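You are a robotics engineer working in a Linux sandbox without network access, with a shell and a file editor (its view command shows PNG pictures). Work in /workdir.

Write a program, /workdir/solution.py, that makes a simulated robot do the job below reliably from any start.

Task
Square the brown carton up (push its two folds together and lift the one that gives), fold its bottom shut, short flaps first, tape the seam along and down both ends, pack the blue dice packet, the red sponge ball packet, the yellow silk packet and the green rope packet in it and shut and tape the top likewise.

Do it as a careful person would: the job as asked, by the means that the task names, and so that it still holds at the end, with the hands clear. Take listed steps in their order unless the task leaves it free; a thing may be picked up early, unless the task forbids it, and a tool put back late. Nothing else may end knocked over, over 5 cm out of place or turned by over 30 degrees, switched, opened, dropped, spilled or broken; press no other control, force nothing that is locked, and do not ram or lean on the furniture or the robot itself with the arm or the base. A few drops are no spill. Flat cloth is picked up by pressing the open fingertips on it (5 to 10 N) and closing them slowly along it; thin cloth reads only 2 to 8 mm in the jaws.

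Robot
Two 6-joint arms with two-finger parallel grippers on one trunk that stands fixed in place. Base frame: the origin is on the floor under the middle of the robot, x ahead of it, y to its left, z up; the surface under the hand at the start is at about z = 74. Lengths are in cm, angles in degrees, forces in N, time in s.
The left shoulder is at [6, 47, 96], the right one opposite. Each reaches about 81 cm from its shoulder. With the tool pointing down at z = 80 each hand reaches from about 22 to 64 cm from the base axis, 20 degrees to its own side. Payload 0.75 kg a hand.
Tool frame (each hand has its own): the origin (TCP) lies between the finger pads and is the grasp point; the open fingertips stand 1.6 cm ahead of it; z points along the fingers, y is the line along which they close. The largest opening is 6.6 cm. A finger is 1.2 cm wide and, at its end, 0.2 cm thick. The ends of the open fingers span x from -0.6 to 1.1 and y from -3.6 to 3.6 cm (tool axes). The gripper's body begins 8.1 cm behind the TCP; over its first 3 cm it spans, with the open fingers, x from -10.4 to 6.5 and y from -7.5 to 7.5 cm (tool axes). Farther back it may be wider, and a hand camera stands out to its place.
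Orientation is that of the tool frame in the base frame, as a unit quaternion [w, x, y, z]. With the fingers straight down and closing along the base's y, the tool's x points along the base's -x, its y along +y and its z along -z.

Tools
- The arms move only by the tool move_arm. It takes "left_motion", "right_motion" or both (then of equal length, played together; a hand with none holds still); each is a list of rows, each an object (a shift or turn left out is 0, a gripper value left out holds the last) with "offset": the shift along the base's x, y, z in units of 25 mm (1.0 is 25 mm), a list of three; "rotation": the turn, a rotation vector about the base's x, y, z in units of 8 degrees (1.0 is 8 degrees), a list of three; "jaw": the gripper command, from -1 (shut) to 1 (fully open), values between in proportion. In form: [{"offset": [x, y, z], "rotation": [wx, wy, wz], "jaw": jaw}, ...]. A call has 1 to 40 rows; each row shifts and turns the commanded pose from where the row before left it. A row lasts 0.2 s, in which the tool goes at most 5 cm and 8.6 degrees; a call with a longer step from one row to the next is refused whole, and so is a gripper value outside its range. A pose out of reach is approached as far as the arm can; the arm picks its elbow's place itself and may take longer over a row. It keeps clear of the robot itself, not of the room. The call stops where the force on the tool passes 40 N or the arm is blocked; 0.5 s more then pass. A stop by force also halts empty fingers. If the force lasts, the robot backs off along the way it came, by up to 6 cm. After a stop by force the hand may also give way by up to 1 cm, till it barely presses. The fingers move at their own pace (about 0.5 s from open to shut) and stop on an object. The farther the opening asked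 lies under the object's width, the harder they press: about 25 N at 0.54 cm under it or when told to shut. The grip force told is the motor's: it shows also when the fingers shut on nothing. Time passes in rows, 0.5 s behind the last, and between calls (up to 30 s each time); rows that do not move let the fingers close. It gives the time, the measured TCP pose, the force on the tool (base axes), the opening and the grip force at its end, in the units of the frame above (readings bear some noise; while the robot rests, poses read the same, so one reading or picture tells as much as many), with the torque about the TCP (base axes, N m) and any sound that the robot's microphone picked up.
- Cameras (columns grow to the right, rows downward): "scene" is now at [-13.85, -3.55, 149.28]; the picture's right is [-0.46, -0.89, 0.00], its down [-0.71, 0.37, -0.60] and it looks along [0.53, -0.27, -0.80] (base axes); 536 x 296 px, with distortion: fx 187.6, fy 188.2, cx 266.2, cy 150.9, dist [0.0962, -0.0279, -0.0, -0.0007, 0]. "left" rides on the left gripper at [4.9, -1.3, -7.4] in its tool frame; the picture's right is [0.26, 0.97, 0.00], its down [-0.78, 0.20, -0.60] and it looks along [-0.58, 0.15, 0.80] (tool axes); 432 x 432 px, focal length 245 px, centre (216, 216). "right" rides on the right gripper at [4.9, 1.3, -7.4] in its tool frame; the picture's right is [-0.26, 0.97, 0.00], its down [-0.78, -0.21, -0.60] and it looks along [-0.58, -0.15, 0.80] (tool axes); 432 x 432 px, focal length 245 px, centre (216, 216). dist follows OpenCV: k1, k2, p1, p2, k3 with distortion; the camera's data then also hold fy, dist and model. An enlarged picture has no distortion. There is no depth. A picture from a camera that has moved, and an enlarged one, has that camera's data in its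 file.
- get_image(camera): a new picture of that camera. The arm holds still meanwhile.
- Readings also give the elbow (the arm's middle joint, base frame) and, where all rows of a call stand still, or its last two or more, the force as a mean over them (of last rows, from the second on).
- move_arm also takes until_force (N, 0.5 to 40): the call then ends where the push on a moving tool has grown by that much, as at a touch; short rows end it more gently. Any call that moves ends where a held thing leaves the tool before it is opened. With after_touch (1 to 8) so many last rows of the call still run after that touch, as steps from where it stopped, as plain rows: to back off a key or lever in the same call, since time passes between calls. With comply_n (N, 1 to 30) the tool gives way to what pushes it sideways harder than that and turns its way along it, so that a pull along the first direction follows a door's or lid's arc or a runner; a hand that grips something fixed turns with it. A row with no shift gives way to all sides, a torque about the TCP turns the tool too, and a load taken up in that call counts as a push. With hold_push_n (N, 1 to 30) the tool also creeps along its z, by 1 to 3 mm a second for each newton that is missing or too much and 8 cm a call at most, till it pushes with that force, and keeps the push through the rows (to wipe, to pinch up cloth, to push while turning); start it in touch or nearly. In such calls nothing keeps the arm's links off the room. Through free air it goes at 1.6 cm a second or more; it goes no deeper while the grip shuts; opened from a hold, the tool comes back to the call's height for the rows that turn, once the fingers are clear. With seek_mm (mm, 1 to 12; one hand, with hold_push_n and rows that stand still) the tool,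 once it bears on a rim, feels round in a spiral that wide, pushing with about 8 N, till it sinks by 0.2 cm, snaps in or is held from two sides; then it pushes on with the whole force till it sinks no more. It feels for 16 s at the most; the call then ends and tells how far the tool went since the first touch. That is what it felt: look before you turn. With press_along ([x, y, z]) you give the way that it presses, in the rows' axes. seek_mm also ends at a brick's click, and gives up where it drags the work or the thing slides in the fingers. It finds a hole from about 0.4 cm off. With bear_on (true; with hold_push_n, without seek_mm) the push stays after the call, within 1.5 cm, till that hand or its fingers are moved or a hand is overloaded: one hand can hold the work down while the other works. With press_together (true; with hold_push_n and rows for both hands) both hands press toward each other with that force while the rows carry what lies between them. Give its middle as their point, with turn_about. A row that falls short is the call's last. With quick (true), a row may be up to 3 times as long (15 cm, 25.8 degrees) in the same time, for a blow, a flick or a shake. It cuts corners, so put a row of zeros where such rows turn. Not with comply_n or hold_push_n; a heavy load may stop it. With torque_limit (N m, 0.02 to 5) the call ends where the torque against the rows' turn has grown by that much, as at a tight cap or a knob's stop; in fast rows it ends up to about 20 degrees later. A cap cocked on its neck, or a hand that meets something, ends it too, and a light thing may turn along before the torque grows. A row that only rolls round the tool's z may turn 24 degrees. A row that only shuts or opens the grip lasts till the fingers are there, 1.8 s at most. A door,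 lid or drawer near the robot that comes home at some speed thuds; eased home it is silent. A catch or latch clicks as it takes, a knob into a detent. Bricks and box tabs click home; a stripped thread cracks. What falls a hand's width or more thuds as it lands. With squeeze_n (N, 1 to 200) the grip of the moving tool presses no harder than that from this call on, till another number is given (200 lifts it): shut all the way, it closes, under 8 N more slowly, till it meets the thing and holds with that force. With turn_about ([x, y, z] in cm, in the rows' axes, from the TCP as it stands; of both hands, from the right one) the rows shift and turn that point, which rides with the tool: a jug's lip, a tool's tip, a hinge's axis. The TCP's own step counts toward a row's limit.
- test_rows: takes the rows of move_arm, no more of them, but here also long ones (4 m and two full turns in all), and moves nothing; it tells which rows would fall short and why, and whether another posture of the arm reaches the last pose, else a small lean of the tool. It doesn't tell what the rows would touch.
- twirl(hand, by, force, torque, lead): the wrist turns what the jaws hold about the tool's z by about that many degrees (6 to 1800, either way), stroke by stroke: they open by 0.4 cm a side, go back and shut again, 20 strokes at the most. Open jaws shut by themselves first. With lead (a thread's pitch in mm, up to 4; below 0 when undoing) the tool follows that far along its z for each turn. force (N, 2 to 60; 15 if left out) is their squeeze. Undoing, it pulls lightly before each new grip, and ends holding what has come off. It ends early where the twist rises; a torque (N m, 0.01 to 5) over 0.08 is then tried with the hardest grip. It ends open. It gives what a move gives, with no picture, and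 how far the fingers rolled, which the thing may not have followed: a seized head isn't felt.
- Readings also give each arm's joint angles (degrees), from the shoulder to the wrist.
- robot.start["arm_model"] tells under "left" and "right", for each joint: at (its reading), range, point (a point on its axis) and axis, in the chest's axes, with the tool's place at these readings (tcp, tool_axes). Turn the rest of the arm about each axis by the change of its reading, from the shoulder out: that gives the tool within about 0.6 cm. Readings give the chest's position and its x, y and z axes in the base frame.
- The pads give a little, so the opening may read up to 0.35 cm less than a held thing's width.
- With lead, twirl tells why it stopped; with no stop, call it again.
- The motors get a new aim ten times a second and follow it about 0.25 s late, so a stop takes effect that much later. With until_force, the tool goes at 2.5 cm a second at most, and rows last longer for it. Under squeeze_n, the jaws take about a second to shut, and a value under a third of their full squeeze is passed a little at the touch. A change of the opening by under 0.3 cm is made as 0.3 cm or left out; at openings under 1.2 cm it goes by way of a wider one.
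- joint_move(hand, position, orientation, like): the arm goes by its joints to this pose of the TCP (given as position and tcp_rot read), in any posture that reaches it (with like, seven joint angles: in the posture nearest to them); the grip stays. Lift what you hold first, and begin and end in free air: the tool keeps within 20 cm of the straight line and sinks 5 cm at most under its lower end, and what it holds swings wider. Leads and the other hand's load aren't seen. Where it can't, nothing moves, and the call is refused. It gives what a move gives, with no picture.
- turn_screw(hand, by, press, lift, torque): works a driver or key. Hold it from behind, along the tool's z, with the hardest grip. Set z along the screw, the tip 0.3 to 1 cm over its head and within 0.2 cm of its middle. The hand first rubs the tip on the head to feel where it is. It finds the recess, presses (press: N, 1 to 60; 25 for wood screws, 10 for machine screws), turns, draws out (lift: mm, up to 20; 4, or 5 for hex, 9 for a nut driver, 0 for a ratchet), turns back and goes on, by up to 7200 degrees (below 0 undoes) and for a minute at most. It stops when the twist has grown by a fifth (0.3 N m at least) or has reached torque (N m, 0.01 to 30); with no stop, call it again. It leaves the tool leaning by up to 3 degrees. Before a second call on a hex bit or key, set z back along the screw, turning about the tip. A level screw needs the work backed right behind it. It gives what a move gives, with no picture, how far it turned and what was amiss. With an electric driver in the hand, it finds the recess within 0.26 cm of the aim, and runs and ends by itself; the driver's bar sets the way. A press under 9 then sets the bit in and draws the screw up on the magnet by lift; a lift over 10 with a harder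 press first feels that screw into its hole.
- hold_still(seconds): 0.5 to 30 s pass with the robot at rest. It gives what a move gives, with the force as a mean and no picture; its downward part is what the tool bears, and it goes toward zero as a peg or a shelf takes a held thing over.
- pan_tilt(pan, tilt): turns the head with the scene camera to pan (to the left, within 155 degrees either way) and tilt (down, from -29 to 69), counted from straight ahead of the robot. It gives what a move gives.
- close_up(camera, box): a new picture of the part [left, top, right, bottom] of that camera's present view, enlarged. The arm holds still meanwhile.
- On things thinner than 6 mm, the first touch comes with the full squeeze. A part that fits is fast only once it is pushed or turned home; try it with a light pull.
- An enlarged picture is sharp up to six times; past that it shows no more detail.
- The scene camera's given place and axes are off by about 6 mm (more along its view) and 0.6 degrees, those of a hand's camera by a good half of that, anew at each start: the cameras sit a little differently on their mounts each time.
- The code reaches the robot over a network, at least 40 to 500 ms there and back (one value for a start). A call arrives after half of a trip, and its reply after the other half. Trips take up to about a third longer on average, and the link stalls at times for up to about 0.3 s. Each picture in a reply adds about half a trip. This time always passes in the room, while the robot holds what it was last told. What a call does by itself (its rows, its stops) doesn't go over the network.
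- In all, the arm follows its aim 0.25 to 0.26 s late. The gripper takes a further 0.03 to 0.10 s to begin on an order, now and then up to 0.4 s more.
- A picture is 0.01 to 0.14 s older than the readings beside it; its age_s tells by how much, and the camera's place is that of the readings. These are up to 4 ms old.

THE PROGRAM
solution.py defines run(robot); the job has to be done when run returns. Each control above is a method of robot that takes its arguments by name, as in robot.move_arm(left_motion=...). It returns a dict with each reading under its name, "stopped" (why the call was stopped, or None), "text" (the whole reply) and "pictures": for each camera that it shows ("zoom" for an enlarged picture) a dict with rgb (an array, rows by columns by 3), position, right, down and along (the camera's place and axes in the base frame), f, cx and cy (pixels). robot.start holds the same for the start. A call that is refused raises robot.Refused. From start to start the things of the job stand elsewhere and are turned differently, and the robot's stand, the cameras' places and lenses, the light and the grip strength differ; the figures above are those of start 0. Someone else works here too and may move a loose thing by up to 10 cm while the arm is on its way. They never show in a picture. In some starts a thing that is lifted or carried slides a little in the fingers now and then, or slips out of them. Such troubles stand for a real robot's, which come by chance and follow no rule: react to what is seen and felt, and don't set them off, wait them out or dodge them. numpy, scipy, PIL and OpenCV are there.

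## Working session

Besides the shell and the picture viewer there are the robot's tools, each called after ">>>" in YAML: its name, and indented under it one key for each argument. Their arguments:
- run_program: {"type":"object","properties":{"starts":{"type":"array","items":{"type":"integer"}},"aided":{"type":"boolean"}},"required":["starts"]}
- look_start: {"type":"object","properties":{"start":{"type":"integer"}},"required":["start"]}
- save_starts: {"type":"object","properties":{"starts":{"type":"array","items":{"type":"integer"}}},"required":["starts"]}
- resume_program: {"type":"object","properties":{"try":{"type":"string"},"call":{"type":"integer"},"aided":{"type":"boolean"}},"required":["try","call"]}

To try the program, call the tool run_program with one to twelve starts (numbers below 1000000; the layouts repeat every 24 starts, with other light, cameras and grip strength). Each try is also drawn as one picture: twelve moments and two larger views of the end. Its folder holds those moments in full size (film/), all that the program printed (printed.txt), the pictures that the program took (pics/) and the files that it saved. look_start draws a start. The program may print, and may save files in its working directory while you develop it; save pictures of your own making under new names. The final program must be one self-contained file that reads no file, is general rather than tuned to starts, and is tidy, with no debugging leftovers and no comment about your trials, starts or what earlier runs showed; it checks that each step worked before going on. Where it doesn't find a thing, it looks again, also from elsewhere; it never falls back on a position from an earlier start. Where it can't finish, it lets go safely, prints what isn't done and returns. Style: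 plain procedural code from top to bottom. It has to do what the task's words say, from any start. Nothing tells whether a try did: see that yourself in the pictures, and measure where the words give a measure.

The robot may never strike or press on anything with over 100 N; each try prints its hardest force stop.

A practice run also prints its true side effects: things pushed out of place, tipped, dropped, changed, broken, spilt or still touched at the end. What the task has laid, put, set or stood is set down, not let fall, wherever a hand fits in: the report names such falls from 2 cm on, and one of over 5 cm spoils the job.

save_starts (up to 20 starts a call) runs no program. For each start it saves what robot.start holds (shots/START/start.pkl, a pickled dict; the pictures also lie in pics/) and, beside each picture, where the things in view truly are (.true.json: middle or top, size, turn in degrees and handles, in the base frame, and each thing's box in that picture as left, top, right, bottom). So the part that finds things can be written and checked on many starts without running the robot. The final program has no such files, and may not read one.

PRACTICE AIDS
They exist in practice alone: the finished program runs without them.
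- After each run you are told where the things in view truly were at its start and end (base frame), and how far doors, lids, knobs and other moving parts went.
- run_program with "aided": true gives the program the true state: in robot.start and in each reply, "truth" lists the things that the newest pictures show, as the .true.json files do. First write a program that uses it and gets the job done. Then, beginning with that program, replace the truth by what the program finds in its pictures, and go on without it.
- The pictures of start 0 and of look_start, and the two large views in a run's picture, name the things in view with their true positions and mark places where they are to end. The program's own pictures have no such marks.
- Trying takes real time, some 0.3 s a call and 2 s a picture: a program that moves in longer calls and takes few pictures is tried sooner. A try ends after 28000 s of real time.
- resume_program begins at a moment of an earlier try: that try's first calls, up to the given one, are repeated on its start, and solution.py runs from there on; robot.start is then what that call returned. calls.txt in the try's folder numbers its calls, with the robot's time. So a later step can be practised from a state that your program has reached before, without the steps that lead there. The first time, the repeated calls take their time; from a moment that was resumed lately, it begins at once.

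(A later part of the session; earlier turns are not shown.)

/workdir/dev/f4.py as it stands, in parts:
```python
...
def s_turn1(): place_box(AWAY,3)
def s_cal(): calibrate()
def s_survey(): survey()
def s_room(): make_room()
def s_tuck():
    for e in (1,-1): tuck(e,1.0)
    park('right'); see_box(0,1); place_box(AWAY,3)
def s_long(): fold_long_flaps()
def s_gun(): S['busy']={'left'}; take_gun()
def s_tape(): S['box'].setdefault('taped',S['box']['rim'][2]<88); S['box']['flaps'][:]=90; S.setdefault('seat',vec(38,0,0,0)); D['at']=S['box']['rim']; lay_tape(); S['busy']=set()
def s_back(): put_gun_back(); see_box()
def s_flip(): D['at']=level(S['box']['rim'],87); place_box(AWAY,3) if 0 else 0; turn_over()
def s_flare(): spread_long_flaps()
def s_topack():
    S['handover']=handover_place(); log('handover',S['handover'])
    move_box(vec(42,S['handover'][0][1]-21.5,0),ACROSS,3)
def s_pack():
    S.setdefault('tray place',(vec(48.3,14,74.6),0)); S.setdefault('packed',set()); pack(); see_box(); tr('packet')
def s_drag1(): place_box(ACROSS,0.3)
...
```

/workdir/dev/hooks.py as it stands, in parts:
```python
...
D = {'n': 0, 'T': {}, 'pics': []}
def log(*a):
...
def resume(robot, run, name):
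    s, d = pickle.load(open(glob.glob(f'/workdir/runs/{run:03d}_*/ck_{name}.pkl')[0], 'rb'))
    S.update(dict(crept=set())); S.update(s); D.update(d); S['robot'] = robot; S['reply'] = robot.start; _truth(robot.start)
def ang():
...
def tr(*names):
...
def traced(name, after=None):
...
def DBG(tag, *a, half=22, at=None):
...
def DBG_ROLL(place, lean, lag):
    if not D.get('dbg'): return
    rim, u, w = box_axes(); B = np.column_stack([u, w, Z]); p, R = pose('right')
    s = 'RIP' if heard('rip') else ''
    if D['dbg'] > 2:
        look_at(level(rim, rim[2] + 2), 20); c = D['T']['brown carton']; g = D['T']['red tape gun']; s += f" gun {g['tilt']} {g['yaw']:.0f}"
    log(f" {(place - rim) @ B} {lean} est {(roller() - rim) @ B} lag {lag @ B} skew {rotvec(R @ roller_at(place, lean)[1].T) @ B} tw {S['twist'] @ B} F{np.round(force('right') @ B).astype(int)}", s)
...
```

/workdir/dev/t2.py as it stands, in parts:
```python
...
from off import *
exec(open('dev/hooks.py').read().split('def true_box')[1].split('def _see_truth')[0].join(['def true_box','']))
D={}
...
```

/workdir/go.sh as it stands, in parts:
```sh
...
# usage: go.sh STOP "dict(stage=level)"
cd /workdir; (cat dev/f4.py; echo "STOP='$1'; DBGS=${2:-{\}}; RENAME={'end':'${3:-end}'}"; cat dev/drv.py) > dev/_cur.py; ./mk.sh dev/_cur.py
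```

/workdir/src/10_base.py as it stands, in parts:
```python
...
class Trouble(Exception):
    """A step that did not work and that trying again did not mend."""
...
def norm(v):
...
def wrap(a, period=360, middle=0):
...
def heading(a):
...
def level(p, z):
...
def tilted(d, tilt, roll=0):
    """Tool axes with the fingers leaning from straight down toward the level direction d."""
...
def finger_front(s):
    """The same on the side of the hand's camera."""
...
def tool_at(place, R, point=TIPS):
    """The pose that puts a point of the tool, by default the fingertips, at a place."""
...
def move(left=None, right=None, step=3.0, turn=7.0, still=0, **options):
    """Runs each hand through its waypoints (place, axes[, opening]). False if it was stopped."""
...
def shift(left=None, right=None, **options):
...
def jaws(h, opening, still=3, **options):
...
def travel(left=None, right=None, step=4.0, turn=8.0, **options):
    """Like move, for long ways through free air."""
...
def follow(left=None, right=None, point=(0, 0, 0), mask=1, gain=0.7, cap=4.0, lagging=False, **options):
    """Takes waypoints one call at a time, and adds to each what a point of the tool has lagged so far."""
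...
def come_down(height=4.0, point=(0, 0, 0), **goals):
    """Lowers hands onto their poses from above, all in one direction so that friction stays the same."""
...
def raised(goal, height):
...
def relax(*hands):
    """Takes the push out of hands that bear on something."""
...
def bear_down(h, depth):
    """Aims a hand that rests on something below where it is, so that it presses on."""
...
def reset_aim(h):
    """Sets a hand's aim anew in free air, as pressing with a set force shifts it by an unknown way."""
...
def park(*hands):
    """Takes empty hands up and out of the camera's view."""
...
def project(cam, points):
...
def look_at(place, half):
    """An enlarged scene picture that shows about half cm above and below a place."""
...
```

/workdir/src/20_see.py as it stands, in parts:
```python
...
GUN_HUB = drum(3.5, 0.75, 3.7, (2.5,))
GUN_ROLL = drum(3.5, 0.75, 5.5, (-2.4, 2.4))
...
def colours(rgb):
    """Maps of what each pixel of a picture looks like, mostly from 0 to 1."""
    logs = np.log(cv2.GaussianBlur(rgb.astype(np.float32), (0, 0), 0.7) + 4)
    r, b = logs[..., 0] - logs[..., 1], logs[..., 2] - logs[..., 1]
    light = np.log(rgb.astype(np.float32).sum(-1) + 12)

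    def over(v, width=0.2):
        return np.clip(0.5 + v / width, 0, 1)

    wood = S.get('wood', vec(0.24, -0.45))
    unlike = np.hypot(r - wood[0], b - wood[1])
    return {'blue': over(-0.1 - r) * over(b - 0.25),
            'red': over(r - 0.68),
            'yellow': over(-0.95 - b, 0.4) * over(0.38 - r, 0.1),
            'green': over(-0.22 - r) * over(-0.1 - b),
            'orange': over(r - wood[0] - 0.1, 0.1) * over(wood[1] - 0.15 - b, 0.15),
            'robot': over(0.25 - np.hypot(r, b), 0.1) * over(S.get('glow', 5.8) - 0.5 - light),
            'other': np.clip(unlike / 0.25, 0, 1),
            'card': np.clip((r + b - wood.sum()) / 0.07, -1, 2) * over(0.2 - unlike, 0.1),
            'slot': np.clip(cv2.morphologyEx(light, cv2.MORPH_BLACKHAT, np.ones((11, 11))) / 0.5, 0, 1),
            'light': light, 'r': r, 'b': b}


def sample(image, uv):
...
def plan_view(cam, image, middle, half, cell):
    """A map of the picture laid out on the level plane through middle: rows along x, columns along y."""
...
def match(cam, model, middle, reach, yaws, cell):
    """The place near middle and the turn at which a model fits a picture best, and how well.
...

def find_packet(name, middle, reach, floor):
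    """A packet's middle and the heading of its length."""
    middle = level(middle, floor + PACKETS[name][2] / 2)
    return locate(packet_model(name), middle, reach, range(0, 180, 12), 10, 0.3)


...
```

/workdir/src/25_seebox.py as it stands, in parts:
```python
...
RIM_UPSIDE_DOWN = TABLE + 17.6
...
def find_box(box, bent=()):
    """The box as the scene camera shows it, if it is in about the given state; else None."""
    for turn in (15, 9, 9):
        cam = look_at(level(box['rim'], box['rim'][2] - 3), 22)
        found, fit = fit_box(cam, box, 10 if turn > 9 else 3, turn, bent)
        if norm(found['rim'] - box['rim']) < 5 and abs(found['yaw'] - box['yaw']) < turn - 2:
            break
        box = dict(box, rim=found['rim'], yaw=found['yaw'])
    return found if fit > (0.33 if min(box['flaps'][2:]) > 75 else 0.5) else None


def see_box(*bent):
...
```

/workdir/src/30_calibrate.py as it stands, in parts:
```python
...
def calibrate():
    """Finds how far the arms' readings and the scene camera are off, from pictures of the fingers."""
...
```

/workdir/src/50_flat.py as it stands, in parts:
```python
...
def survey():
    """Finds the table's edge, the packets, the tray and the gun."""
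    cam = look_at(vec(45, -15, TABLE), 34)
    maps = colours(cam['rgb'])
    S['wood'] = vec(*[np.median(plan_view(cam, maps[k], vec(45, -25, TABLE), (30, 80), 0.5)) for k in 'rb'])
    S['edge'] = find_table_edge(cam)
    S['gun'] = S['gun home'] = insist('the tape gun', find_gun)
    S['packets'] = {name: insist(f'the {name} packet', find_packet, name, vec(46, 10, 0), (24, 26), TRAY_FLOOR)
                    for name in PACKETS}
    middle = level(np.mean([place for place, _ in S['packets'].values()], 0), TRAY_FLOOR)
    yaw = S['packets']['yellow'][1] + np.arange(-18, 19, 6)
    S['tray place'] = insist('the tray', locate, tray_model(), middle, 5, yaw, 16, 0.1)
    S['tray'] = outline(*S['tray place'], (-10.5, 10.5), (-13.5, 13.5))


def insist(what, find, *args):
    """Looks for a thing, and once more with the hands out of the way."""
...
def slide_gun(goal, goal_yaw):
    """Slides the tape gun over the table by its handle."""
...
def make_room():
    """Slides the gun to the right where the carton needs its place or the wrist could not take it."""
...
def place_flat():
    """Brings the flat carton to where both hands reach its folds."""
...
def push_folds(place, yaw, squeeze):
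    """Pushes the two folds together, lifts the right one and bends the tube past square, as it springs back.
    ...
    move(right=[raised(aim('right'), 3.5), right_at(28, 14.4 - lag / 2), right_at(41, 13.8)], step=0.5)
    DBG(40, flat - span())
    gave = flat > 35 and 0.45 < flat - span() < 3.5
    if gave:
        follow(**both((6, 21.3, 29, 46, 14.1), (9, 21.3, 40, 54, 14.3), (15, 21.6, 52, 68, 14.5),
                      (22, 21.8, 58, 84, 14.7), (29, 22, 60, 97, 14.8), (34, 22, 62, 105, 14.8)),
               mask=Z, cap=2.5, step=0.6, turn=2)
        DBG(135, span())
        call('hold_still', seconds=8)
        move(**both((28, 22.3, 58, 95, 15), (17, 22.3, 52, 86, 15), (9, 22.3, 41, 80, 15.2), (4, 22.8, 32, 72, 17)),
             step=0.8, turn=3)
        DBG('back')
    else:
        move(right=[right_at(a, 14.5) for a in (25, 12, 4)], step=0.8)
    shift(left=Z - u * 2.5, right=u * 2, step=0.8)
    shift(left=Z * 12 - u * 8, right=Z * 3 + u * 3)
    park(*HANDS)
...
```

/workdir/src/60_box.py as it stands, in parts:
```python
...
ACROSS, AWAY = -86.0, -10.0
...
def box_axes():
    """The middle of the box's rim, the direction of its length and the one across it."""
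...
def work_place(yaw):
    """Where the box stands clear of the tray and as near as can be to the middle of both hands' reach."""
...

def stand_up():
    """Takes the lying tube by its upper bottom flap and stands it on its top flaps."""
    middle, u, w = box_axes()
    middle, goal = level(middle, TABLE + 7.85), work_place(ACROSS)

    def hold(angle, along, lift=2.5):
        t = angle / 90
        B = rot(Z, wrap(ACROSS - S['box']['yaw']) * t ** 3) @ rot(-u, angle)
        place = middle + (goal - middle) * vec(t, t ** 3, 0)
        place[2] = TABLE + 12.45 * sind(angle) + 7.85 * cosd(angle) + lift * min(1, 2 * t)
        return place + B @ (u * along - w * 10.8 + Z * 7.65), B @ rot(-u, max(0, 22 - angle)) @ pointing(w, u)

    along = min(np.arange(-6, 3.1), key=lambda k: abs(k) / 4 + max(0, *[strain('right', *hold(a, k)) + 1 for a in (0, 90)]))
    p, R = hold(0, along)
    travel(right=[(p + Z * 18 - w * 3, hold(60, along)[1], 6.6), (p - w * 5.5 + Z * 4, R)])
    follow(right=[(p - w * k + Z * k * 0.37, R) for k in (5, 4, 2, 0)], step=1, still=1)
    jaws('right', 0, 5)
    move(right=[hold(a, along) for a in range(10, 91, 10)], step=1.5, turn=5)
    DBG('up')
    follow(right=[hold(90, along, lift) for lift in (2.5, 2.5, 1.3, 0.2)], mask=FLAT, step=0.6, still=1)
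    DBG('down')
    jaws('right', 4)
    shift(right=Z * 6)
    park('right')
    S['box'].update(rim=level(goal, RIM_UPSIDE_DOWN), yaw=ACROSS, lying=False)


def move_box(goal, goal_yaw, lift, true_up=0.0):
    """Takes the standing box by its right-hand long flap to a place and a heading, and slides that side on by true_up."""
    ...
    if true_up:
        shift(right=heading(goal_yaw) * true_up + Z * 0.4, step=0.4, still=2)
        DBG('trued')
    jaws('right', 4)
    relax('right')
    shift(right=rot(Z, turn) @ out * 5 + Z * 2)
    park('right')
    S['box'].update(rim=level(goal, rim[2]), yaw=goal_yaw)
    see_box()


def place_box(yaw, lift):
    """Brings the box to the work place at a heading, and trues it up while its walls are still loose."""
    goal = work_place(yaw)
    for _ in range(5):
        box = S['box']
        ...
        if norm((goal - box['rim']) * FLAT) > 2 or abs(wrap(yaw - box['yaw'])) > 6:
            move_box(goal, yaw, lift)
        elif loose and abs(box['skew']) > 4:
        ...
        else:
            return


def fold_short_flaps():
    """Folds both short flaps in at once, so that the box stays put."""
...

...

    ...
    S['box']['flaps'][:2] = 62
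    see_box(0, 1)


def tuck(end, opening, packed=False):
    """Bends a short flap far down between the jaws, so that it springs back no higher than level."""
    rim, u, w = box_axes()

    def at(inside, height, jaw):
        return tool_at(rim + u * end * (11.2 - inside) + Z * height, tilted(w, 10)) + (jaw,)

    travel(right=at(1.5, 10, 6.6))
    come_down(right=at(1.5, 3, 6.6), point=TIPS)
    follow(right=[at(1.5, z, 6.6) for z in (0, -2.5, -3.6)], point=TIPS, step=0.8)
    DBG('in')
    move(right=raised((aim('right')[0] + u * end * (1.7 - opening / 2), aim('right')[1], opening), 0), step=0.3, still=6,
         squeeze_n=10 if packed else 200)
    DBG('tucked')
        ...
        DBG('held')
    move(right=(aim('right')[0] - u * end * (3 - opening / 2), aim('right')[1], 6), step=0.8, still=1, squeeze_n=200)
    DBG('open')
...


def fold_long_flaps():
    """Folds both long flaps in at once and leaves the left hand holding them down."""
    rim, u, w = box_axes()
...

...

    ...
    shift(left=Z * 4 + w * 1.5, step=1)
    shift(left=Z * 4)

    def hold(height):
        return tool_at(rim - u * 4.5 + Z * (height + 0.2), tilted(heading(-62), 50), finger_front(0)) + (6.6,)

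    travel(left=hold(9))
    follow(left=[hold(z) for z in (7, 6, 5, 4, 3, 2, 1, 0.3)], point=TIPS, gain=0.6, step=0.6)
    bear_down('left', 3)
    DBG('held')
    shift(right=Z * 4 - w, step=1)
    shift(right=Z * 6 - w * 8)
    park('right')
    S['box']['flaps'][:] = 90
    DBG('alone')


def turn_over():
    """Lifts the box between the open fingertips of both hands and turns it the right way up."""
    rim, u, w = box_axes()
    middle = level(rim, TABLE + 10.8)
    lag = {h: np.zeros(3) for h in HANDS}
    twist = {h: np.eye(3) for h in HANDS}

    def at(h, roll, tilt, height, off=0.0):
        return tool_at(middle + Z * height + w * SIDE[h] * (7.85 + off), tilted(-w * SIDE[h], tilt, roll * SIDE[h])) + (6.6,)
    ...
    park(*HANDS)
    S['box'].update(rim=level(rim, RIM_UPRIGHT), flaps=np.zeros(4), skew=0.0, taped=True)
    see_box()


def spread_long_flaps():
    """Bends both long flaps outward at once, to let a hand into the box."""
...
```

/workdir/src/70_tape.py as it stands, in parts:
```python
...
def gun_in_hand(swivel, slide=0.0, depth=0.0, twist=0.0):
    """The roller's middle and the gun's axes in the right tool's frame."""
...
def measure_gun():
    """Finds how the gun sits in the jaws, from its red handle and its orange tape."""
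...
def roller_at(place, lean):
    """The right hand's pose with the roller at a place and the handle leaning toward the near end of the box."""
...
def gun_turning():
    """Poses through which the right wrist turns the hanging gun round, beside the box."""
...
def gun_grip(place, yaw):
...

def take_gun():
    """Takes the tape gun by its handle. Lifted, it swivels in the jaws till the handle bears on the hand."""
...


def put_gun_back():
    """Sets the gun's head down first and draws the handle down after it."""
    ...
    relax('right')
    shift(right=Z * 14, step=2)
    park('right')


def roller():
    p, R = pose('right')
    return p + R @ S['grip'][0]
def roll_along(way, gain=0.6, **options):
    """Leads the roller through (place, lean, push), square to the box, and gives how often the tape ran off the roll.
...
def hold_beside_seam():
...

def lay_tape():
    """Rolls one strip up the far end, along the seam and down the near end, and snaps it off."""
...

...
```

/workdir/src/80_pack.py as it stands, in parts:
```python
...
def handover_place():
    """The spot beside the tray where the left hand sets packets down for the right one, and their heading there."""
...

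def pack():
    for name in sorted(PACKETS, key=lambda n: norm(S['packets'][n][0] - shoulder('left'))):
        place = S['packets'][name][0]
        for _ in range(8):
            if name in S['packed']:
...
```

```bash
cd /workdir && python3 - <<'E'
import re
def sub(f,a,b,cnt=1):
    s=open(f).read(); assert a in s,(f,a); open(f,'w').write(s.replace(a,b) if cnt==0 else s.replace(a,b,cnt))
# ---- tape
s=open('src/70_tape.py').read()
a=s.index('def take_gun'); b=s.index('def put_gun_back')
s=s[:a]+'''def holds_gun():
    return 1.4 < gap('right') < 2.7


def take_gun():
    """Takes the tape gun by its handle. Lifted, it swivels in the jaws till the handle bears on the hand."""
    for _ in range(4):
        S['gun rest'] = insist('the tape gun', find_gun)
        grip = gun_grip(*S['gun rest'])
        travel(right=raised(grip, 14) + (5.3,))
        come_down(5, right=grip)
        jaws('right', 0, 6)
        DBG('gripped', at=grip[0])
        if holds_gun() and gun_lies_at(*S['gun rest']):
            shift(right=Z * 8, step=1, still=3)
            shift(right=Z * 14, step=2, still=3)
            turning = gun_turning()
            move(right=turning[0], step=2, turn=5)
            move(right=turning[1:], turn=8)
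            S['seat'] = vec(38, 0, 0, 0)
            S['grip'] = gun_in_hand(*S['seat'])
            if holds_gun():
                return
            move(right=turning[::-1], turn=8)
        jaws('right', 5.6)
        relax('right')
        park('right')
    raise Trouble('I cannot take the tape gun')


'''+s[b:]
a=s.index('def lay_tape')
s=s[:a]+'''def start_tape(lane, push):
    """Starts the tape halfway down the far end and rolls up to the rim. True if it ran all the way."""
    rim, u, w = box_axes()

    def at(along, height, aside=0.0):
        return rim + u * along + w * (lane + aside) + Z * height

    move(right=roller_at(at(15.5, 3), 8), step=2, still=2)
    roll_along([(at(15.5, 3), 8, 0)] * 2)
    measure_gun()
    roll_along([(at(15, z, 0.6), 8, 0) for z in (0, -2.5, -4.5, -5.6)])
    roll_along([(at(12.6, -5.6, 0.6), 8, k) for k in (1, -0.1, -push / 2, -push)])
    DBG('wall')
    return roll_along([(at(12.6, z), 8, -push) for z in (-4.2, -2.7, -1.2)]) == 3


def lay_tape():
    """Rolls one strip up the far end, along the seam and down the near end, and snaps it off."""
    see_box()
    rim, u, w = box_axes()
    press = {'hold_push_n': 5, 'press_along': [0, 0, -1]}

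    def at(along, height):
        return rim + u * along + Z * height

    S.update(lag=np.zeros(3), twist=np.zeros(3))
    travel(right=roller_at(at(15, 4) - w * 18, 8), step=2, turn=5)
    measure_gun()
    for lane, push in ((0, 1.9), (0.5, 2.4), (-0.6, 2.4), (0, 3)):
        started = start_tape(lane, push)
        if started or push == 3:
            break
        S['lag'] *= Z
        roll_along([(at(16, z), 8, 0) for z in (-1, 5, 11)], gain=0)
    rim = rim + u * np.clip((roller() - rim) @ u - 12.3, -1.5, 1.5)
    roll_along([(at(12.6, 0), 10, -1.3)])
    S['lag'] -= w * (w @ S['lag']) / 2
    roll_along([(at(12.4, 1), 12, -0.2), (at(11.8, 1.6), 14, 0), (at(10.8, 1.6), 15, 0)])
    DBG('rim')
    measure_gun()
    roll_along([(at(x, 1.6), 15, 0) for x in (9.5, 7.5, 5.2)], **press)
    hold_beside_seam()
    DBG('aside')
    measure_gun()
    roll_along([(at(x, 1.6), 15, 0) for x in np.linspace(2.6, -10.4, 6)], **press)
    DBG('near')
    S['lag'][2] = aim('right')[0][2] + (aim('right')[1] @ S['grip'][0] - roller())[2]
    roll_along([(at(x, z), lean, 0) for x, z, lean in ((-11.8, 1.5, 18), (-12.8, 1.4, 25), (-13.3, 1.1, 35),
                                                       (-13.6, 0.7, 47), (-13.7, 0.3, 59), (-13.6, 0, 69))])
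    S['twist'] = S['twist'] + Z * 3
    roll_along([(at(x, -0.1), 69, 0) for x in (-12.7, -11.7)], gain=0)
    DBG('over')
    roll_along([(at(-11.7, z), 69, 0) for z in (-0.1, -0.3, -1.2, -2.2, -3.2)], gain=0, still=3,
               hold_push_n=6, press_along=u.tolist())
    DBG('down')
    shift(right=-u * 4, step=0.7)
    shift(right=Z * 6 - w * 8, step=0.7)
    shift(right=Z * 8 - w * 8, step=1)
    reset_aim('right')
    relax('left')
    shift(left=Z * 6, step=1)
    park('left')
    S['busy'] = {'right'}
    DBG('taped')
    return started


def tape_shows():
    """Whether the tape lies all along the seam and down the near end."""
    see_box()
    rim, u, _ = box_axes()
    cam = look_at(rim - u * 3, 14)
    orange = colours(cam['rgb'])['orange']
    seam = np.linspace(rim + u * 10.3, rim - u * 10.8, 40) + Z * 0.2
    tail = np.linspace(rim - Z, rim - Z * 4.2, 8) - u * 11.4
    return all((sample(orange, project(cam, points)) > 0.4).mean() > 0.9 for points in (seam, tail))


def tape_seam():
    """Tapes the flaps that the left hand holds down, and lays a second strip where the first has gaps."""
    take_gun()
    for attempt in range(3):
        if attempt:
            hold_long_flaps()
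        taped = lay_tape() and tape_shows()
        if taped:
            break
    put_gun_back()
    if not taped:
        raise Trouble('the tape does not stick all the way')
    S['box']['taped'] = True
    see_box()
'''
s=s.replace("""    shift(right=Z * 14, step=2)
    park('right')


def roller""","""    shift(right=Z * 14, step=2)
    park('right')
    S['busy'].discard('right')


def roller""")
open('src/70_tape.py','w').write(s)
sub('src/20_see.py','def find_packet(','''def gun_lies_at(place, yaw):
    """Whether the gun's roll still shows at its place, with a hand over its handle."""
    model = [('red', 0.5, [GUN_HUB]), ('orange', 0.5, [GUN_ROLL])]
    found, _, score = match(look_at(place, 14), model, place, 5, [yaw], 0.2)
    return score < 0.25 or norm(found - place) < 1.3


def find_packet(''')
sub('src/20_see.py',"S.get('glow', 5.8)","S.get('glow', 5.7)")
# ---- box
f='src/60_box.py'
sub(f,'def stand_up():\n    """Takes the lying','def raise_tube():\n    """Takes the lying')
sub(f,"""    S['box'].update(rim=level(goal, RIM_UPSIDE_DOWN), yaw=ACROSS, lying=False)
""","""    return dict(S['box'], rim=level(goal, RIM_UPSIDE_DOWN), yaw=ACROSS, lying=False)


def stand_up():
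    for _ in range(3):
        S['box'] = insist('the opened carton', likeliest_box, raise_tube(), S['box'])
        if not S['box']['lying']:
            return
    raise Trouble('the carton does not stay on its end')
""")
sub(f,'def place_box(yaw, lift):','def place_box(yaw):')
sub(f,'            move_box(goal, yaw, lift)',"            move_box(goal, yaw, 0.3 if S['packed'] else 3)")
sub(f,'def fold_short_flaps():','def push_short_flaps():')
sub(f,"""    see_box(0, 1)


def tuck(end, opening, packed=False):""","""    see_box(0, 1)


def fold_short_flaps():
    for _ in range(3):
        place_box(ACROSS)
        push_short_flaps()
        if min(S['box']['flaps'][:2]) > 40:
            return
    raise Trouble('the short flaps do not stay folded')


def tuck(end):""")
sub(f,"""    rim, u, w = box_axes()

    def at(inside, height, jaw):""","""    rim, u, w = box_axes()
    packed = bool(S['packed'])

    def at(inside, height, jaw):""")
sub(f,"""    move(right=raised((aim('right')[0] + u * end * (1.7 - opening / 2), aim('right')[1], opening), 0), step=0.3, still=6,
         squeeze_n=10 if packed else 200)""","""    move(right=(aim('right')[0] + u * end * 1.2, aim('right')[1], 1), step=0.3, still=6, squeeze_n=10 if packed else 200)""")
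sub(f,"(3 - opening / 2)","2.5")
sub(f,"""def fold_long_flaps():
    \"\"\"Folds both""","""def tuck_short_flaps():
    for attempt in range(4):
        place_box(AWAY)
        ends = [end for end, angle in zip((1, -1), S['box']['flaps']) if angle < 70 or attempt == 0]
        if not ends:
            return
        for end in ends:
            tuck(end)
        park('right')
        see_box(0, 1)
    raise Trouble('the short flaps spring back too far')


def hold_long_flaps():
    \"\"\"Holds both long flaps down with the open left hand, near their near end.\"\"\"
    rim, u, _ = box_axes()

    def hold(height):
        return tool_at(rim - u * 4.5 + Z * (height + 0.2), tilted(heading(-62), 50), finger_front(0)) + (6.6,)

    travel(left=hold(9))
    follow(left=[hold(z) for z in (7, 6, 5, 4, 3, 2, 1, 0.3)], point=TIPS, gain=0.6, step=0.6)
    bear_down('left', 3)
    S['box']['flaps'][:] = 90
    S['busy'].add('left')


def push_long_flaps():
    \"\"\"Folds both""")
s=open(f).read(); a=s.index("    shift(left=Z * 4)\n"); b=s.index("def turn_over")
s=s[:a]+'''    shift(left=Z * 4)
    hold_long_flaps()
    DBG('held')
    shift(right=Z * 4 - w, step=1)
    shift(right=Z * 6 - w * 8)
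    park('right')


def fold_long_flaps():
    for _ in range(3):
        push_long_flaps()
        box = find_box(S['box'])
        if box and min(box['flaps'][2:]) > 82:
            S['box'] = box
            return
        relax('left')
        park('left')
        S['busy'].clear()
        S['box']['flaps'][2:] = 50
        see_box(0, 1, 2, 3)
    raise Trouble('the long flaps do not lie flat')


'''+s[b:]
s=s.replace("skew=0.0, taped=True)","skew=0.0)")
open(f,'w').write(s)
sub('src/25_seebox.py',"""    return found if fit > (0.33 if min(box['flaps'][2:]) > 75 else 0.5) else None
""","""    return dict(found, fit=fit) if fit > (0.33 if min(box['flaps'][2:]) > 75 else 0.5) else None


def likeliest_box(*states):
    \"\"\"The box in the first of some states if that fits plainly, or else in the one that fits best.\"\"\"
    found = []
    for state in states:
        found += filter(None, [find_box(state)])
        if found and found[0]['fit'] > 0.7:
            break
    return max(found, key=lambda box: box['fit'], default=None)
""")
# ---- flat
f='src/50_flat.py'
sub(f,"    S['edge'] = find","    S['glow'] = np.median(plan_view(cam, maps['light'], vec(45, -25, TABLE), (30, 80), 0.5))\n    S['edge'] = find")
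sub(f,"seconds=8","seconds=25")
open(f,'a').write('''

def square_up():
    for squeeze in (18, 21, 24, 16, 21, 27):
        place, yaw = place_flat()
        middle = push_folds(place, yaw, squeeze)
        if middle is not None:
            S['box'] = find_box({'rim': level(middle, TABLE + 7.85), 'yaw': wrap(yaw, 360, -90), 'skew': 0.0,
                                 'flaps': np.zeros(4), 'lying': True, 'taped': False})
            if S['box']:
                return
    raise Trouble('the carton stays flat')
''')
sub('src/80_pack.py',"def pack():\n","def pack():\n    S['handover'] = handover_place()\n    move_box(vec(42, S['handover'][0][1] - 21.5, 0), ACROSS, 3)\n")
open('src/80_pack.py','a').write("    see_box()\n")
sub('src/90_run.py',"crept=set())","crept=set(), packed=set())")
open('dev/f4.py','w').write('''
def s_cal(): calibrate()
def s_survey(): survey()
def s_room(): make_room()
def s_square(): square_up()
def s_stand(): D['at']=level(work_place(ACROSS),86); stand_up()
def s_short(): D['at']=S['box']['rim']; fold_short_flaps()
def s_tuck(): D['at']=S['box']['rim']; tuck_short_flaps()
def s_long(): D['at']=S['box']['rim']; fold_long_flaps()
def s_tape(): D['at']=S['box']['rim']; tape_seam()
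def s_flip(): D['at']=level(S['box']['rim'],87); turn_over()
def s_flare(): spread_long_flaps()
def s_pack(): pack(); tr('packet')
s_short2,s_tuck2,s_long2,s_tape2=s_short,s_tuck,s_long,s_tape
def s_home(): slide_gun(*S['gun home'])
STEPS=['cal','survey','room','square','stand','short','tuck','long','tape','flip','flare','pack','short2','tuck2','long2','tape2','home']
''')
open('dev/hooks.py','a').write('''
traced('gun_lies_at'); traced('tape_shows'); traced('start_tape'); traced('push_folds', lambda r, *a: log('push_folds', a[2], r))
''')
E
./go.sh end
```

```text
built
```

>>> run_program:
  starts: [0,4,7,21]
  aided: true

```text
start 0: the program ran to its end; ended at 1081 s after 634 calls; force stops 0; side effects: none; picture: runs/102_start0/film.png
truly, at the start (base frame, cm): brown carton middle [41.4, -26.1, 74.2], turned -71.0 degrees; blue dice packet middle [30.9, 4.9, 76.0], turned -96.0 degrees; brown carton inside top [37.2, -27.6, 81.8], turned -71.0 degrees; red sponge ball packet middle [38.2, 9.2, 76.5], turned -101.0 degrees; yellow silk packet middle [43.9, 3.2, 75.8], turned -97.0 degrees; green rope packet middle [50.7, 6.2, 76.3], turned -102.0 degrees; stock tray middle [40.7, 5.8, 74.6], turned -99.0 degrees; brown carton left bottom flap middle [32.3, -25.5, 74.8], turned to 0.0 degrees (shut 90.0, open 0.0); brown carton front bottom flap middle [33.0, -29.0, 74.2], turned to 0.0 degrees (shut 90.0, open 0.0); brown carton left wall middle [40.3, -22.8, 74.8], turned to 2.0 degrees (shut 90.0, open 0.0); brown carton back bottom flap middle [37.9, -43.2, 75.1], turned to 0.0 degrees (shut 90.0, open 0.0); brown carton back wall middle [46.3, -40.3, 75.1], turned to 178.0 degrees (shut 90.0, open 0.0); brown carton left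 top flap middle [48.3, -20.0, 74.8], turned to 0.0 degrees (shut 90.0, open 0.0); brown carton front top flap middle [49.8, -23.2, 74.2], turned to 0.0 degrees (shut 90.0, open 0.0); brown carton back top flap middle [54.7, -37.4, 75.1], turned to 0.0 degrees (shut 90.0, open 0.0); red tape gun middle [48.2, -57.3, 76.9], turned 7.0 degrees
truly, at the end (base frame, cm): brown carton middle [39.5, -24.4, 86.6], turned -2.0 degrees; blue dice packet middle [30.9, 4.9, 76.0], turned -96.0 degrees; brown carton inside top [39.7, -16.7, 91.1], turned -2.0 degrees; red sponge ball packet middle [38.2, 9.2, 76.5], turned -101.0 degrees; yellow silk packet middle [43.9, 3.2, 75.8], turned -97.0 degrees; green rope packet middle [50.7, 6.2, 76.3], turned -102.0 degrees; brown carton front bottom flap middle [39.6, -20.5, 91.7], turned to 90.1 degrees (shut 90.0, open 0.0); brown carton left bottom flap middle [32.0, -16.3, 91.3], turned to 90.8 degrees (shut 90.0, open 0.0); brown carton left wall middle [28.2, -16.4, 86.6], turned to 92.1 degrees (shut 90.0, open 0.0); brown carton front top flap middle [39.5, -24.3, 77.8], turned to 0.9 degrees (shut 90.0, open 0.0); red tape gun middle [51.9, -56.8, 76.9], turned 4.0 degrees; brown carton right bottom flap middle [46.8, -17.0, 91.1], turned to 92.6 degrees (shut 90.0, open 0.0); brown carton back bottom flap middle [39.2, -12.8, 91.7], turned to 90.3 degrees (shut 90.0, open 0.0); brown carton left top flap middle [28.2, -16.4, 78.2], turned to 0.0 degrees (shut 90.0, open 0.0)
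truly, parts that move: brown carton left bottom flap turns from 90 (shut) to 0 (open) degrees: 0 at the start, 0 to 169.3 on the way, 90.8 at the end; brown carton front bottom flap turns from 90 (shut) to 0 (open) degrees: 0 at the start, -2.4 to 90.4 on the way, 90.1 at the end; brown carton left wall turns from 90 (shut) to 0 (open) degrees: 2 at the start, 2 to 135 on the way, 92.1 at the end; brown carton back bottom flap turns from 90 (shut) to 0 (open) degrees: 0 at the start, -4.1 to 90.4 on the way, 90.3 at the end; brown carton back wall turns from 90 (shut) to 0 (open) degrees: 178 at the start, 45 to 178 on the way, 87.9 at the end; brown carton left top flap turns from 90 (shut) to 0 (open) degrees: 0 at the start, 0 to 0 on the way, 0 at the end; brown carton front top flap turns from 90 (shut) to 0 (open) degrees: 0 at the start, 0 to 3.8 on the way, 0.9 at the end; brown carton back top flap turns from 90 (shut) to 0 (open) degrees: 0 at the start, -1 to 1.9 on the way, 0.8 at the end

start 4: the program ran to its end; ended at 2336 s after 1255 calls; force stops 1, the hardest at 40 N; side effects: none; picture: runs/102_start4/film.png
truly, at the start (base frame, cm): blue dice packet middle [50.9, 4.5, 76.0], turned 3.0 degrees; brown carton inside top [34.7, -18.7, 81.8], turned -8.0 degrees; red sponge ball packet middle [45.3, 11.0, 76.5], turned -2.0 degrees; yellow silk packet middle [50.3, 17.6, 75.8], turned 2.0 degrees; green rope packet middle [46.2, 23.8, 76.3], turned -3.0 degrees; brown carton left bottom flap middle [30.7, -22.3, 74.8], turned to 0.0 degrees (shut 90.0, open 0.0); brown carton front bottom flap middle [34.1, -23.1, 74.2], turned to 0.0 degrees (shut 90.0, open 0.0); brown carton left wall middle [31.8, -13.9, 74.8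], turned to 2.0 degrees (shut 90.0, open 0.0); brown carton back bottom flap middle [49.0, -25.1, 75.1], turned to 0.0 degrees (shut 90.0, open 0.0); brown carton back wall middle [50.2, -16.3, 75.1], turned to 178.0 degrees (shut 90.0, open 0.0); brown carton left top flap middle [33.0, -5.4, 74.8], turned to 0.0 degrees (shut 90.0, open 0.0); brown carton front top flap middle [36.5, -5.5, 74.2], turned to 0.0 degrees (shut 90.0, open 0.0); brown carton back top flap middle [51.3, -7.5, 75.1], turned to 0.0 degrees (shut 90.0, open 0.0); red tape gun middle [44.4, -43.8, 76.9], turned 17.0 degrees; stock tray middle [48.3, 14.0, 74.6], turned 0.0 degrees; carton leaflet middle [74.7, -12.8, 87.3], turned -89.0 degrees
truly, at the end (base frame, cm): brown carton middle [36.5, -21.6, 79.2], turned 166.0 degrees; blue dice packet middle [42.6, -19.1, 76.1], turned -15.0 degrees; red tape gun middle [44.4, -43.9, 76.9], turned 15.0 degrees; brown carton front top flap middle [37.5, -17.9, 84.3], turned to 90.2 degrees (shut 90.0, open 0.0); red t-shirt middle [59.4, 42.7, 79.0], its own corners (two of the hem, then the upper outer ends) [[55.1, 32.8, 74.6], [56.9, 36.0, 74.5], [63.4, 33.0, 77.4], [61.9, 33.0, 74.8]], the middle of its top edge [61.6, 48.5, 82.3], 12% lying open; washing basket middle [60.0, 43.0, 78.2], turned -180.0 degrees; brown carton right top flap middle [31.2, -12.3, 83.9], turned to 90.0 degrees (shut 90.0, open 0.0); brown carton left top flap middle [45.5, -16.0, 83.9], turned to 90.0 degrees (shut 90.0, open 0.0)
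truly, parts that move: brown carton left bottom flap turns from 90 (shut) to 0 (open) degrees: 0 at the start, 0 to 172 on the way, 89.7 at the end; brown carton front bottom flap turns from 90 (shut) to 0 (open) degrees: 0 at the start, -2.9 to 91.1 on the way, 90 at the end; brown carton left wall turns from 90 (shut) to 0 (open) degrees: 2 at the start, 2 to 135 on the way, 89.4 at the end; brown carton back bottom flap turns from 90 (shut) to 0 (open) degrees: 0 at the start, -4.3 to 91.1 on the way, 90 at the end; brown carton back wall turns from 90 (shut) to 0 (open) degrees: 178 at the start, 45 to 178 on the way, 90.6 at the end; brown carton left top flap turns from 90 (shut) to 0 (open) degrees: 0 at the start, 0 to 146.6 on the way, 90 at the end; brown carton front top flap turns from 90 (shut) to 0 (open) degrees: 0 at the start, -62.8 to 90.4 on the way, 90.2 at the end; brown carton back top flap turns from 90 (shut) to 0 (open) degrees: 0 at the start, -61 to 90.4 on the way, 90.3 at the end

start 7: the program crashed; ended at 893 s after 528 calls; force stops 0; side effects: post carton back bottom is still touched; post gun is still touched; picture: runs/102_start7/film.png
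truly, at the start (base frame, cm): brown carton middle [43.0, -17.0, 74.2], turned -90.0 degrees; blue dice packet middle [58.5, 12.1, 76.0], turned 92.0 degrees; brown carton inside top [38.5, -17.0, 81.8], turned -90.0 degrees; red sponge ball packet middle [51.8, 6.7, 76.5], turned 87.0 degrees; yellow silk packet middle [45.3, 11.9, 75.8], turned 91.0 degrees; green rope packet middle [39.0, 8.1, 76.3], turned 86.0 degrees; stock tray middle [48.9, 9.8, 74.6], turned 89.0 degrees; brown carton front bottom flap middle [34.1, -17.0, 74.2], turned to 0.0 degrees (shut 90.0, open 0.0); brown carton left bottom flap middle [34.5, -13.5, 74.8], turned to 0.0 degrees (shut 90.0, open 0.0); brown carton back bottom flap middle [34.1, -32.0, 75.1], turned to 0.0 degrees (shut 90.0, open 0.0); brown carton left wall middle [43.0, -13.5, 74.8], turned to 2.0 degrees (shut 90.0, open 0.0); brown carton back wall middle [43.0, -32.0, 75.1], turned to 178.0 degrees (shut 90.0, open 0.0); brown carton left top flap middle [51.5, -13.5, 74.8], turned to 0.0 degrees (shut 90.0, open 0.0); brown carton front top flap middle [51.9, -17.0, 74.2], turned to 0.0 degrees (shut 90.0, open 0.0); brown carton back top flap middle [51.9, -32.0, 75.1], turned to 0.0 degrees (shut 90.0, open 0.0)
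truly, at the end (base frame, cm): brown carton middle [43.4, -23.2, 86.6], turned -1.0 degrees; blue dice packet middle [58.5, 12.1, 76.0], turned 92.0 degrees; brown carton inside top [43.6, -15.5, 91.1], turned -1.0 degrees; red sponge ball packet middle [51.8, 6.7, 76.5], turned 87.0 degrees; yellow silk packet middle [45.3, 11.9, 75.8], turned 91.0 degrees; green rope packet middle [39.0, 8.1, 76.3], turned 86.0 degrees; brown carton left bottom flap middle [36.3, -15.3, 91.1], turned to 92.8 degrees (shut 90.0, open 0.0); brown carton back bottom flap middle [43.8, -11.6, 91.7], turned to 89.7 degrees (shut 90.0, open 0.0); brown carton left wall middle [32.5, -15.2, 86.6], turned to 89.6 degrees (shut 90.0, open 0.0); red tape gun middle [10.7, -27.0, 115.0], turned -2.0 degrees; brown carton front bottom flap middle [43.5, -19.3, 91.7], turned to 89.8 degrees (shut 90.0, open 0.0); brown carton back wall middle [43.9, -7.8, 86.6], turned to 90.4 degrees (shut 90.0, open 0.0); brown carton left top flap middle [32.5, -15.2, 78.2], turned to 0.0 degrees (shut 90.0, open 0.0); brown carton back top flap middle [43.9, -7.8, 77.8], turned to 0.4 degrees (shut 90.0, open 0.0); brown carton front top flap middle [43.4, -23.1, 77.8], turned to 0.8 degrees (shut 90.0, open 0.0); stock tray middle [48.9, 9.8, 74.6], turned 89.0 degrees
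truly, parts that move: brown carton front bottom flap turns from 90 (shut) to 0 (open) degrees: 0 at the start, -2.9 to 90.3 on the way, 89.8 at the end; brown carton left bottom flap turns from 90 (shut) to 0 (open) degrees: 0 at the start, 0 to 168 on the way, 92.8 at the end; brown carton back bottom flap turns from 90 (shut) to 0 (open) degrees: 0 at the start, -4.5 to 90.3 on the way, 89.7 at the end; brown carton left wall turns from 90 (shut) to 0 (open) degrees: 2 at the start, 2 to 135 on the way, 89.6 at the end; brown carton back wall turns from 90 (shut) to 0 (open) degrees: 178 at the start, 45 to 178 on the way, 90.4 at the end; brown carton left top flap turns from 90 (shut) to 0 (open) degrees: 0 at the start, 0 to 0 on the way, 0 at the end; brown carton front top flap turns from 90 (shut) to 0 (open) degrees: 0 at the start, -5.8 to 5.2 on the way, 0.8 at the end; brown carton back top flap turns from 90 (shut) to 0 (open) degrees: 0 at the start, -3.4 to 13.9 on the way, 0.4 at the end
Traceback (most recent call last):
  File "solution.py", line 1891, in run
    D['stage']=n; D['dbg']=DBGS.get(n,0); globals()['s_'+n]()
                                          ~~~~~~~~~~~~~~~~~^^
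  File "solution.py", line 1875, in s_tape
    def s_tape(): D['at']=S['box']['rim']; tape_seam()
                                           ~~~~~~~~~^^
  File "solution.py", line 1498, in tape_seam
    taped = lay_tape() and tape_shows()
            ~~~~~~~~^^
  File "solution.py", line 1432, in lay_tape
    see_box()
    ~~~~~~~^^
  File "solution.py", line 655, in see_box
    S['box'] = insist('the box as it should stand now', find_box, S['box'], bent)
               ~~~~~~^^^^^^^^^^^^^^^^^^^^^^^^^^^^^^^^^^^^^^^^^^^^^^^^^^^^^^^^^^^^
  File "solution.py", line 808, in insist
    park(*[h for h in HANDS if h not in S['busy']])
    ~~~~^^^^^^^^^^^^^^^^^^^^^^^^^^^^^^^^^^^^^^^^^^^
  File "solution.py", line 320, in park
    travel(**{h: parked(h) for h in hands})
    ~~~~~~^^^^^^^^^^^^^^^^^^^^^^^^^^^^^^^^^
  File "solution.py", line 252, in travel
    return move(**ways, step=step, turn=turn, **options)
  File "solution.py", line 200, in move
    for k in range(max(map(len, ways.values()))):
                   ~~~^^^^^^^^^^^^^^^^^^^^^^^^^
ValueError: max() iterable argument is empty

start 21: the program ran to its end; ended at 976 s after 598 calls; force stops 2, the hardest at 40 N; side effects: post gun is still touched; picture: runs/102_start21/film.png
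truly, at the start (base frame, cm): brown carton middle [37.4, -4.2, 74.2], turned -88.0 degrees; blue dice packet middle [34.2, 18.6, 76.0], turned -86.0 degrees; brown carton inside top [33.0, -4.3, 81.8], turned -88.0 degrees; red sponge ball packet middle [40.6, 24.2, 76.5], turned -91.0 degrees; yellow silk packet middle [47.3, 19.4, 75.8], turned -87.0 degrees; green rope packet middle [53.5, 23.5, 76.3], turned -92.0 degrees; brown carton left bottom flap middle [28.8, -1.0, 74.8], turned to 0.0 degrees (shut 90.0, open 0.0); brown carton front bottom flap middle [28.5, -4.5, 74.2], turned to 0.0 degrees (shut 90.0, open 0.0); stock tray middle [43.7, 21.3, 74.6], turned -89.0 degrees; brown carton left wall middle [37.3, -0.7, 74.8], turned to 2.0 degrees (shut 90.0, open 0.0); brown carton back bottom flap middle [29.1, -19.5, 75.1], turned to 0.0 degrees (shut 90.0, open 0.0); brown carton back wall middle [38.0, -19.2, 75.1], turned to 178.0 degrees (shut 90.0, open 0.0); brown carton left top flap middle [45.8, -0.4, 74.8], turned to 0.0 degrees (shut 90.0, open 0.0); brown carton front top flap middle [46.3, -3.9, 74.2], turned to 0.0 degrees (shut 90.0, open 0.0); brown carton back top flap middle [46.8, -18.8, 75.1], turned to 0.0 degrees (shut 90.0, open 0.0); red tape gun middle [44.3, -37.6, 76.9], turned 12.0 degrees
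truly, at the end (base frame, cm): brown carton middle [70.2, -20.1, 86.6], turned 8.0 degrees; blue dice packet middle [34.2, 18.6, 76.0], turned -86.0 degrees; brown carton inside top [69.2, -12.5, 91.1], turned 8.0 degrees; red sponge ball packet middle [40.6, 24.2, 76.5], turned -91.0 degrees; yellow silk packet middle [47.3, 19.4, 75.8], turned -87.0 degrees; green rope packet middle [53.5, 23.5, 76.3], turned -92.0 degrees; red tape gun middle [2.6, -14.7, 88.2], turned -47.0 degrees; red t-shirt middle [59.4, 52.6, 79.0], its own corners (two of the hem, then the upper outer ends) [[55.1, 42.8, 74.6], [56.9, 46.0, 74.5], [63.4, 43.0, 77.4], [61.9, 43.0, 74.8]], the middle of its top edge [61.6, 58.4, 82.3], 12% lying open
truly, parts that move: brown carton left bottom flap turns from 90 (shut) to 0 (open) degrees: 0 at the start, 0 to 171.6 on the way, 95 at the end; brown carton front bottom flap turns from 90 (shut) to 0 (open) degrees: 0 at the start, -3.1 to 90.7 on the way, 90.5 at the end; brown carton left wall turns from 90 (shut) to 0 (open) degrees: 2 at the start, 2 to 135 on the way, 88.4 at the end; brown carton back bottom flap turns from 90 (shut) to 0 (open) degrees: 0 at the start, -11 to 90.5 on the way, 90.4 at the end; brown carton back wall turns from 90 (shut) to 0 (open) degrees: 178 at the start, 45 to 178 on the way, 91.6 at the end; brown carton left top flap turns from 90 (shut) to 0 (open) degrees: 0 at the start, 0 to 0 on the way, 0 at the end; brown carton front top flap turns from 90 (shut) to 0 (open) degrees: 0 at the start, -9.8 to 4 on the way, 0.7 at the end; brown carton back top flap turns from 90 (shut) to 0 (open) degrees: 0 at the start, -0.9 to 13.2 on the way, 0.1 at the end
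```

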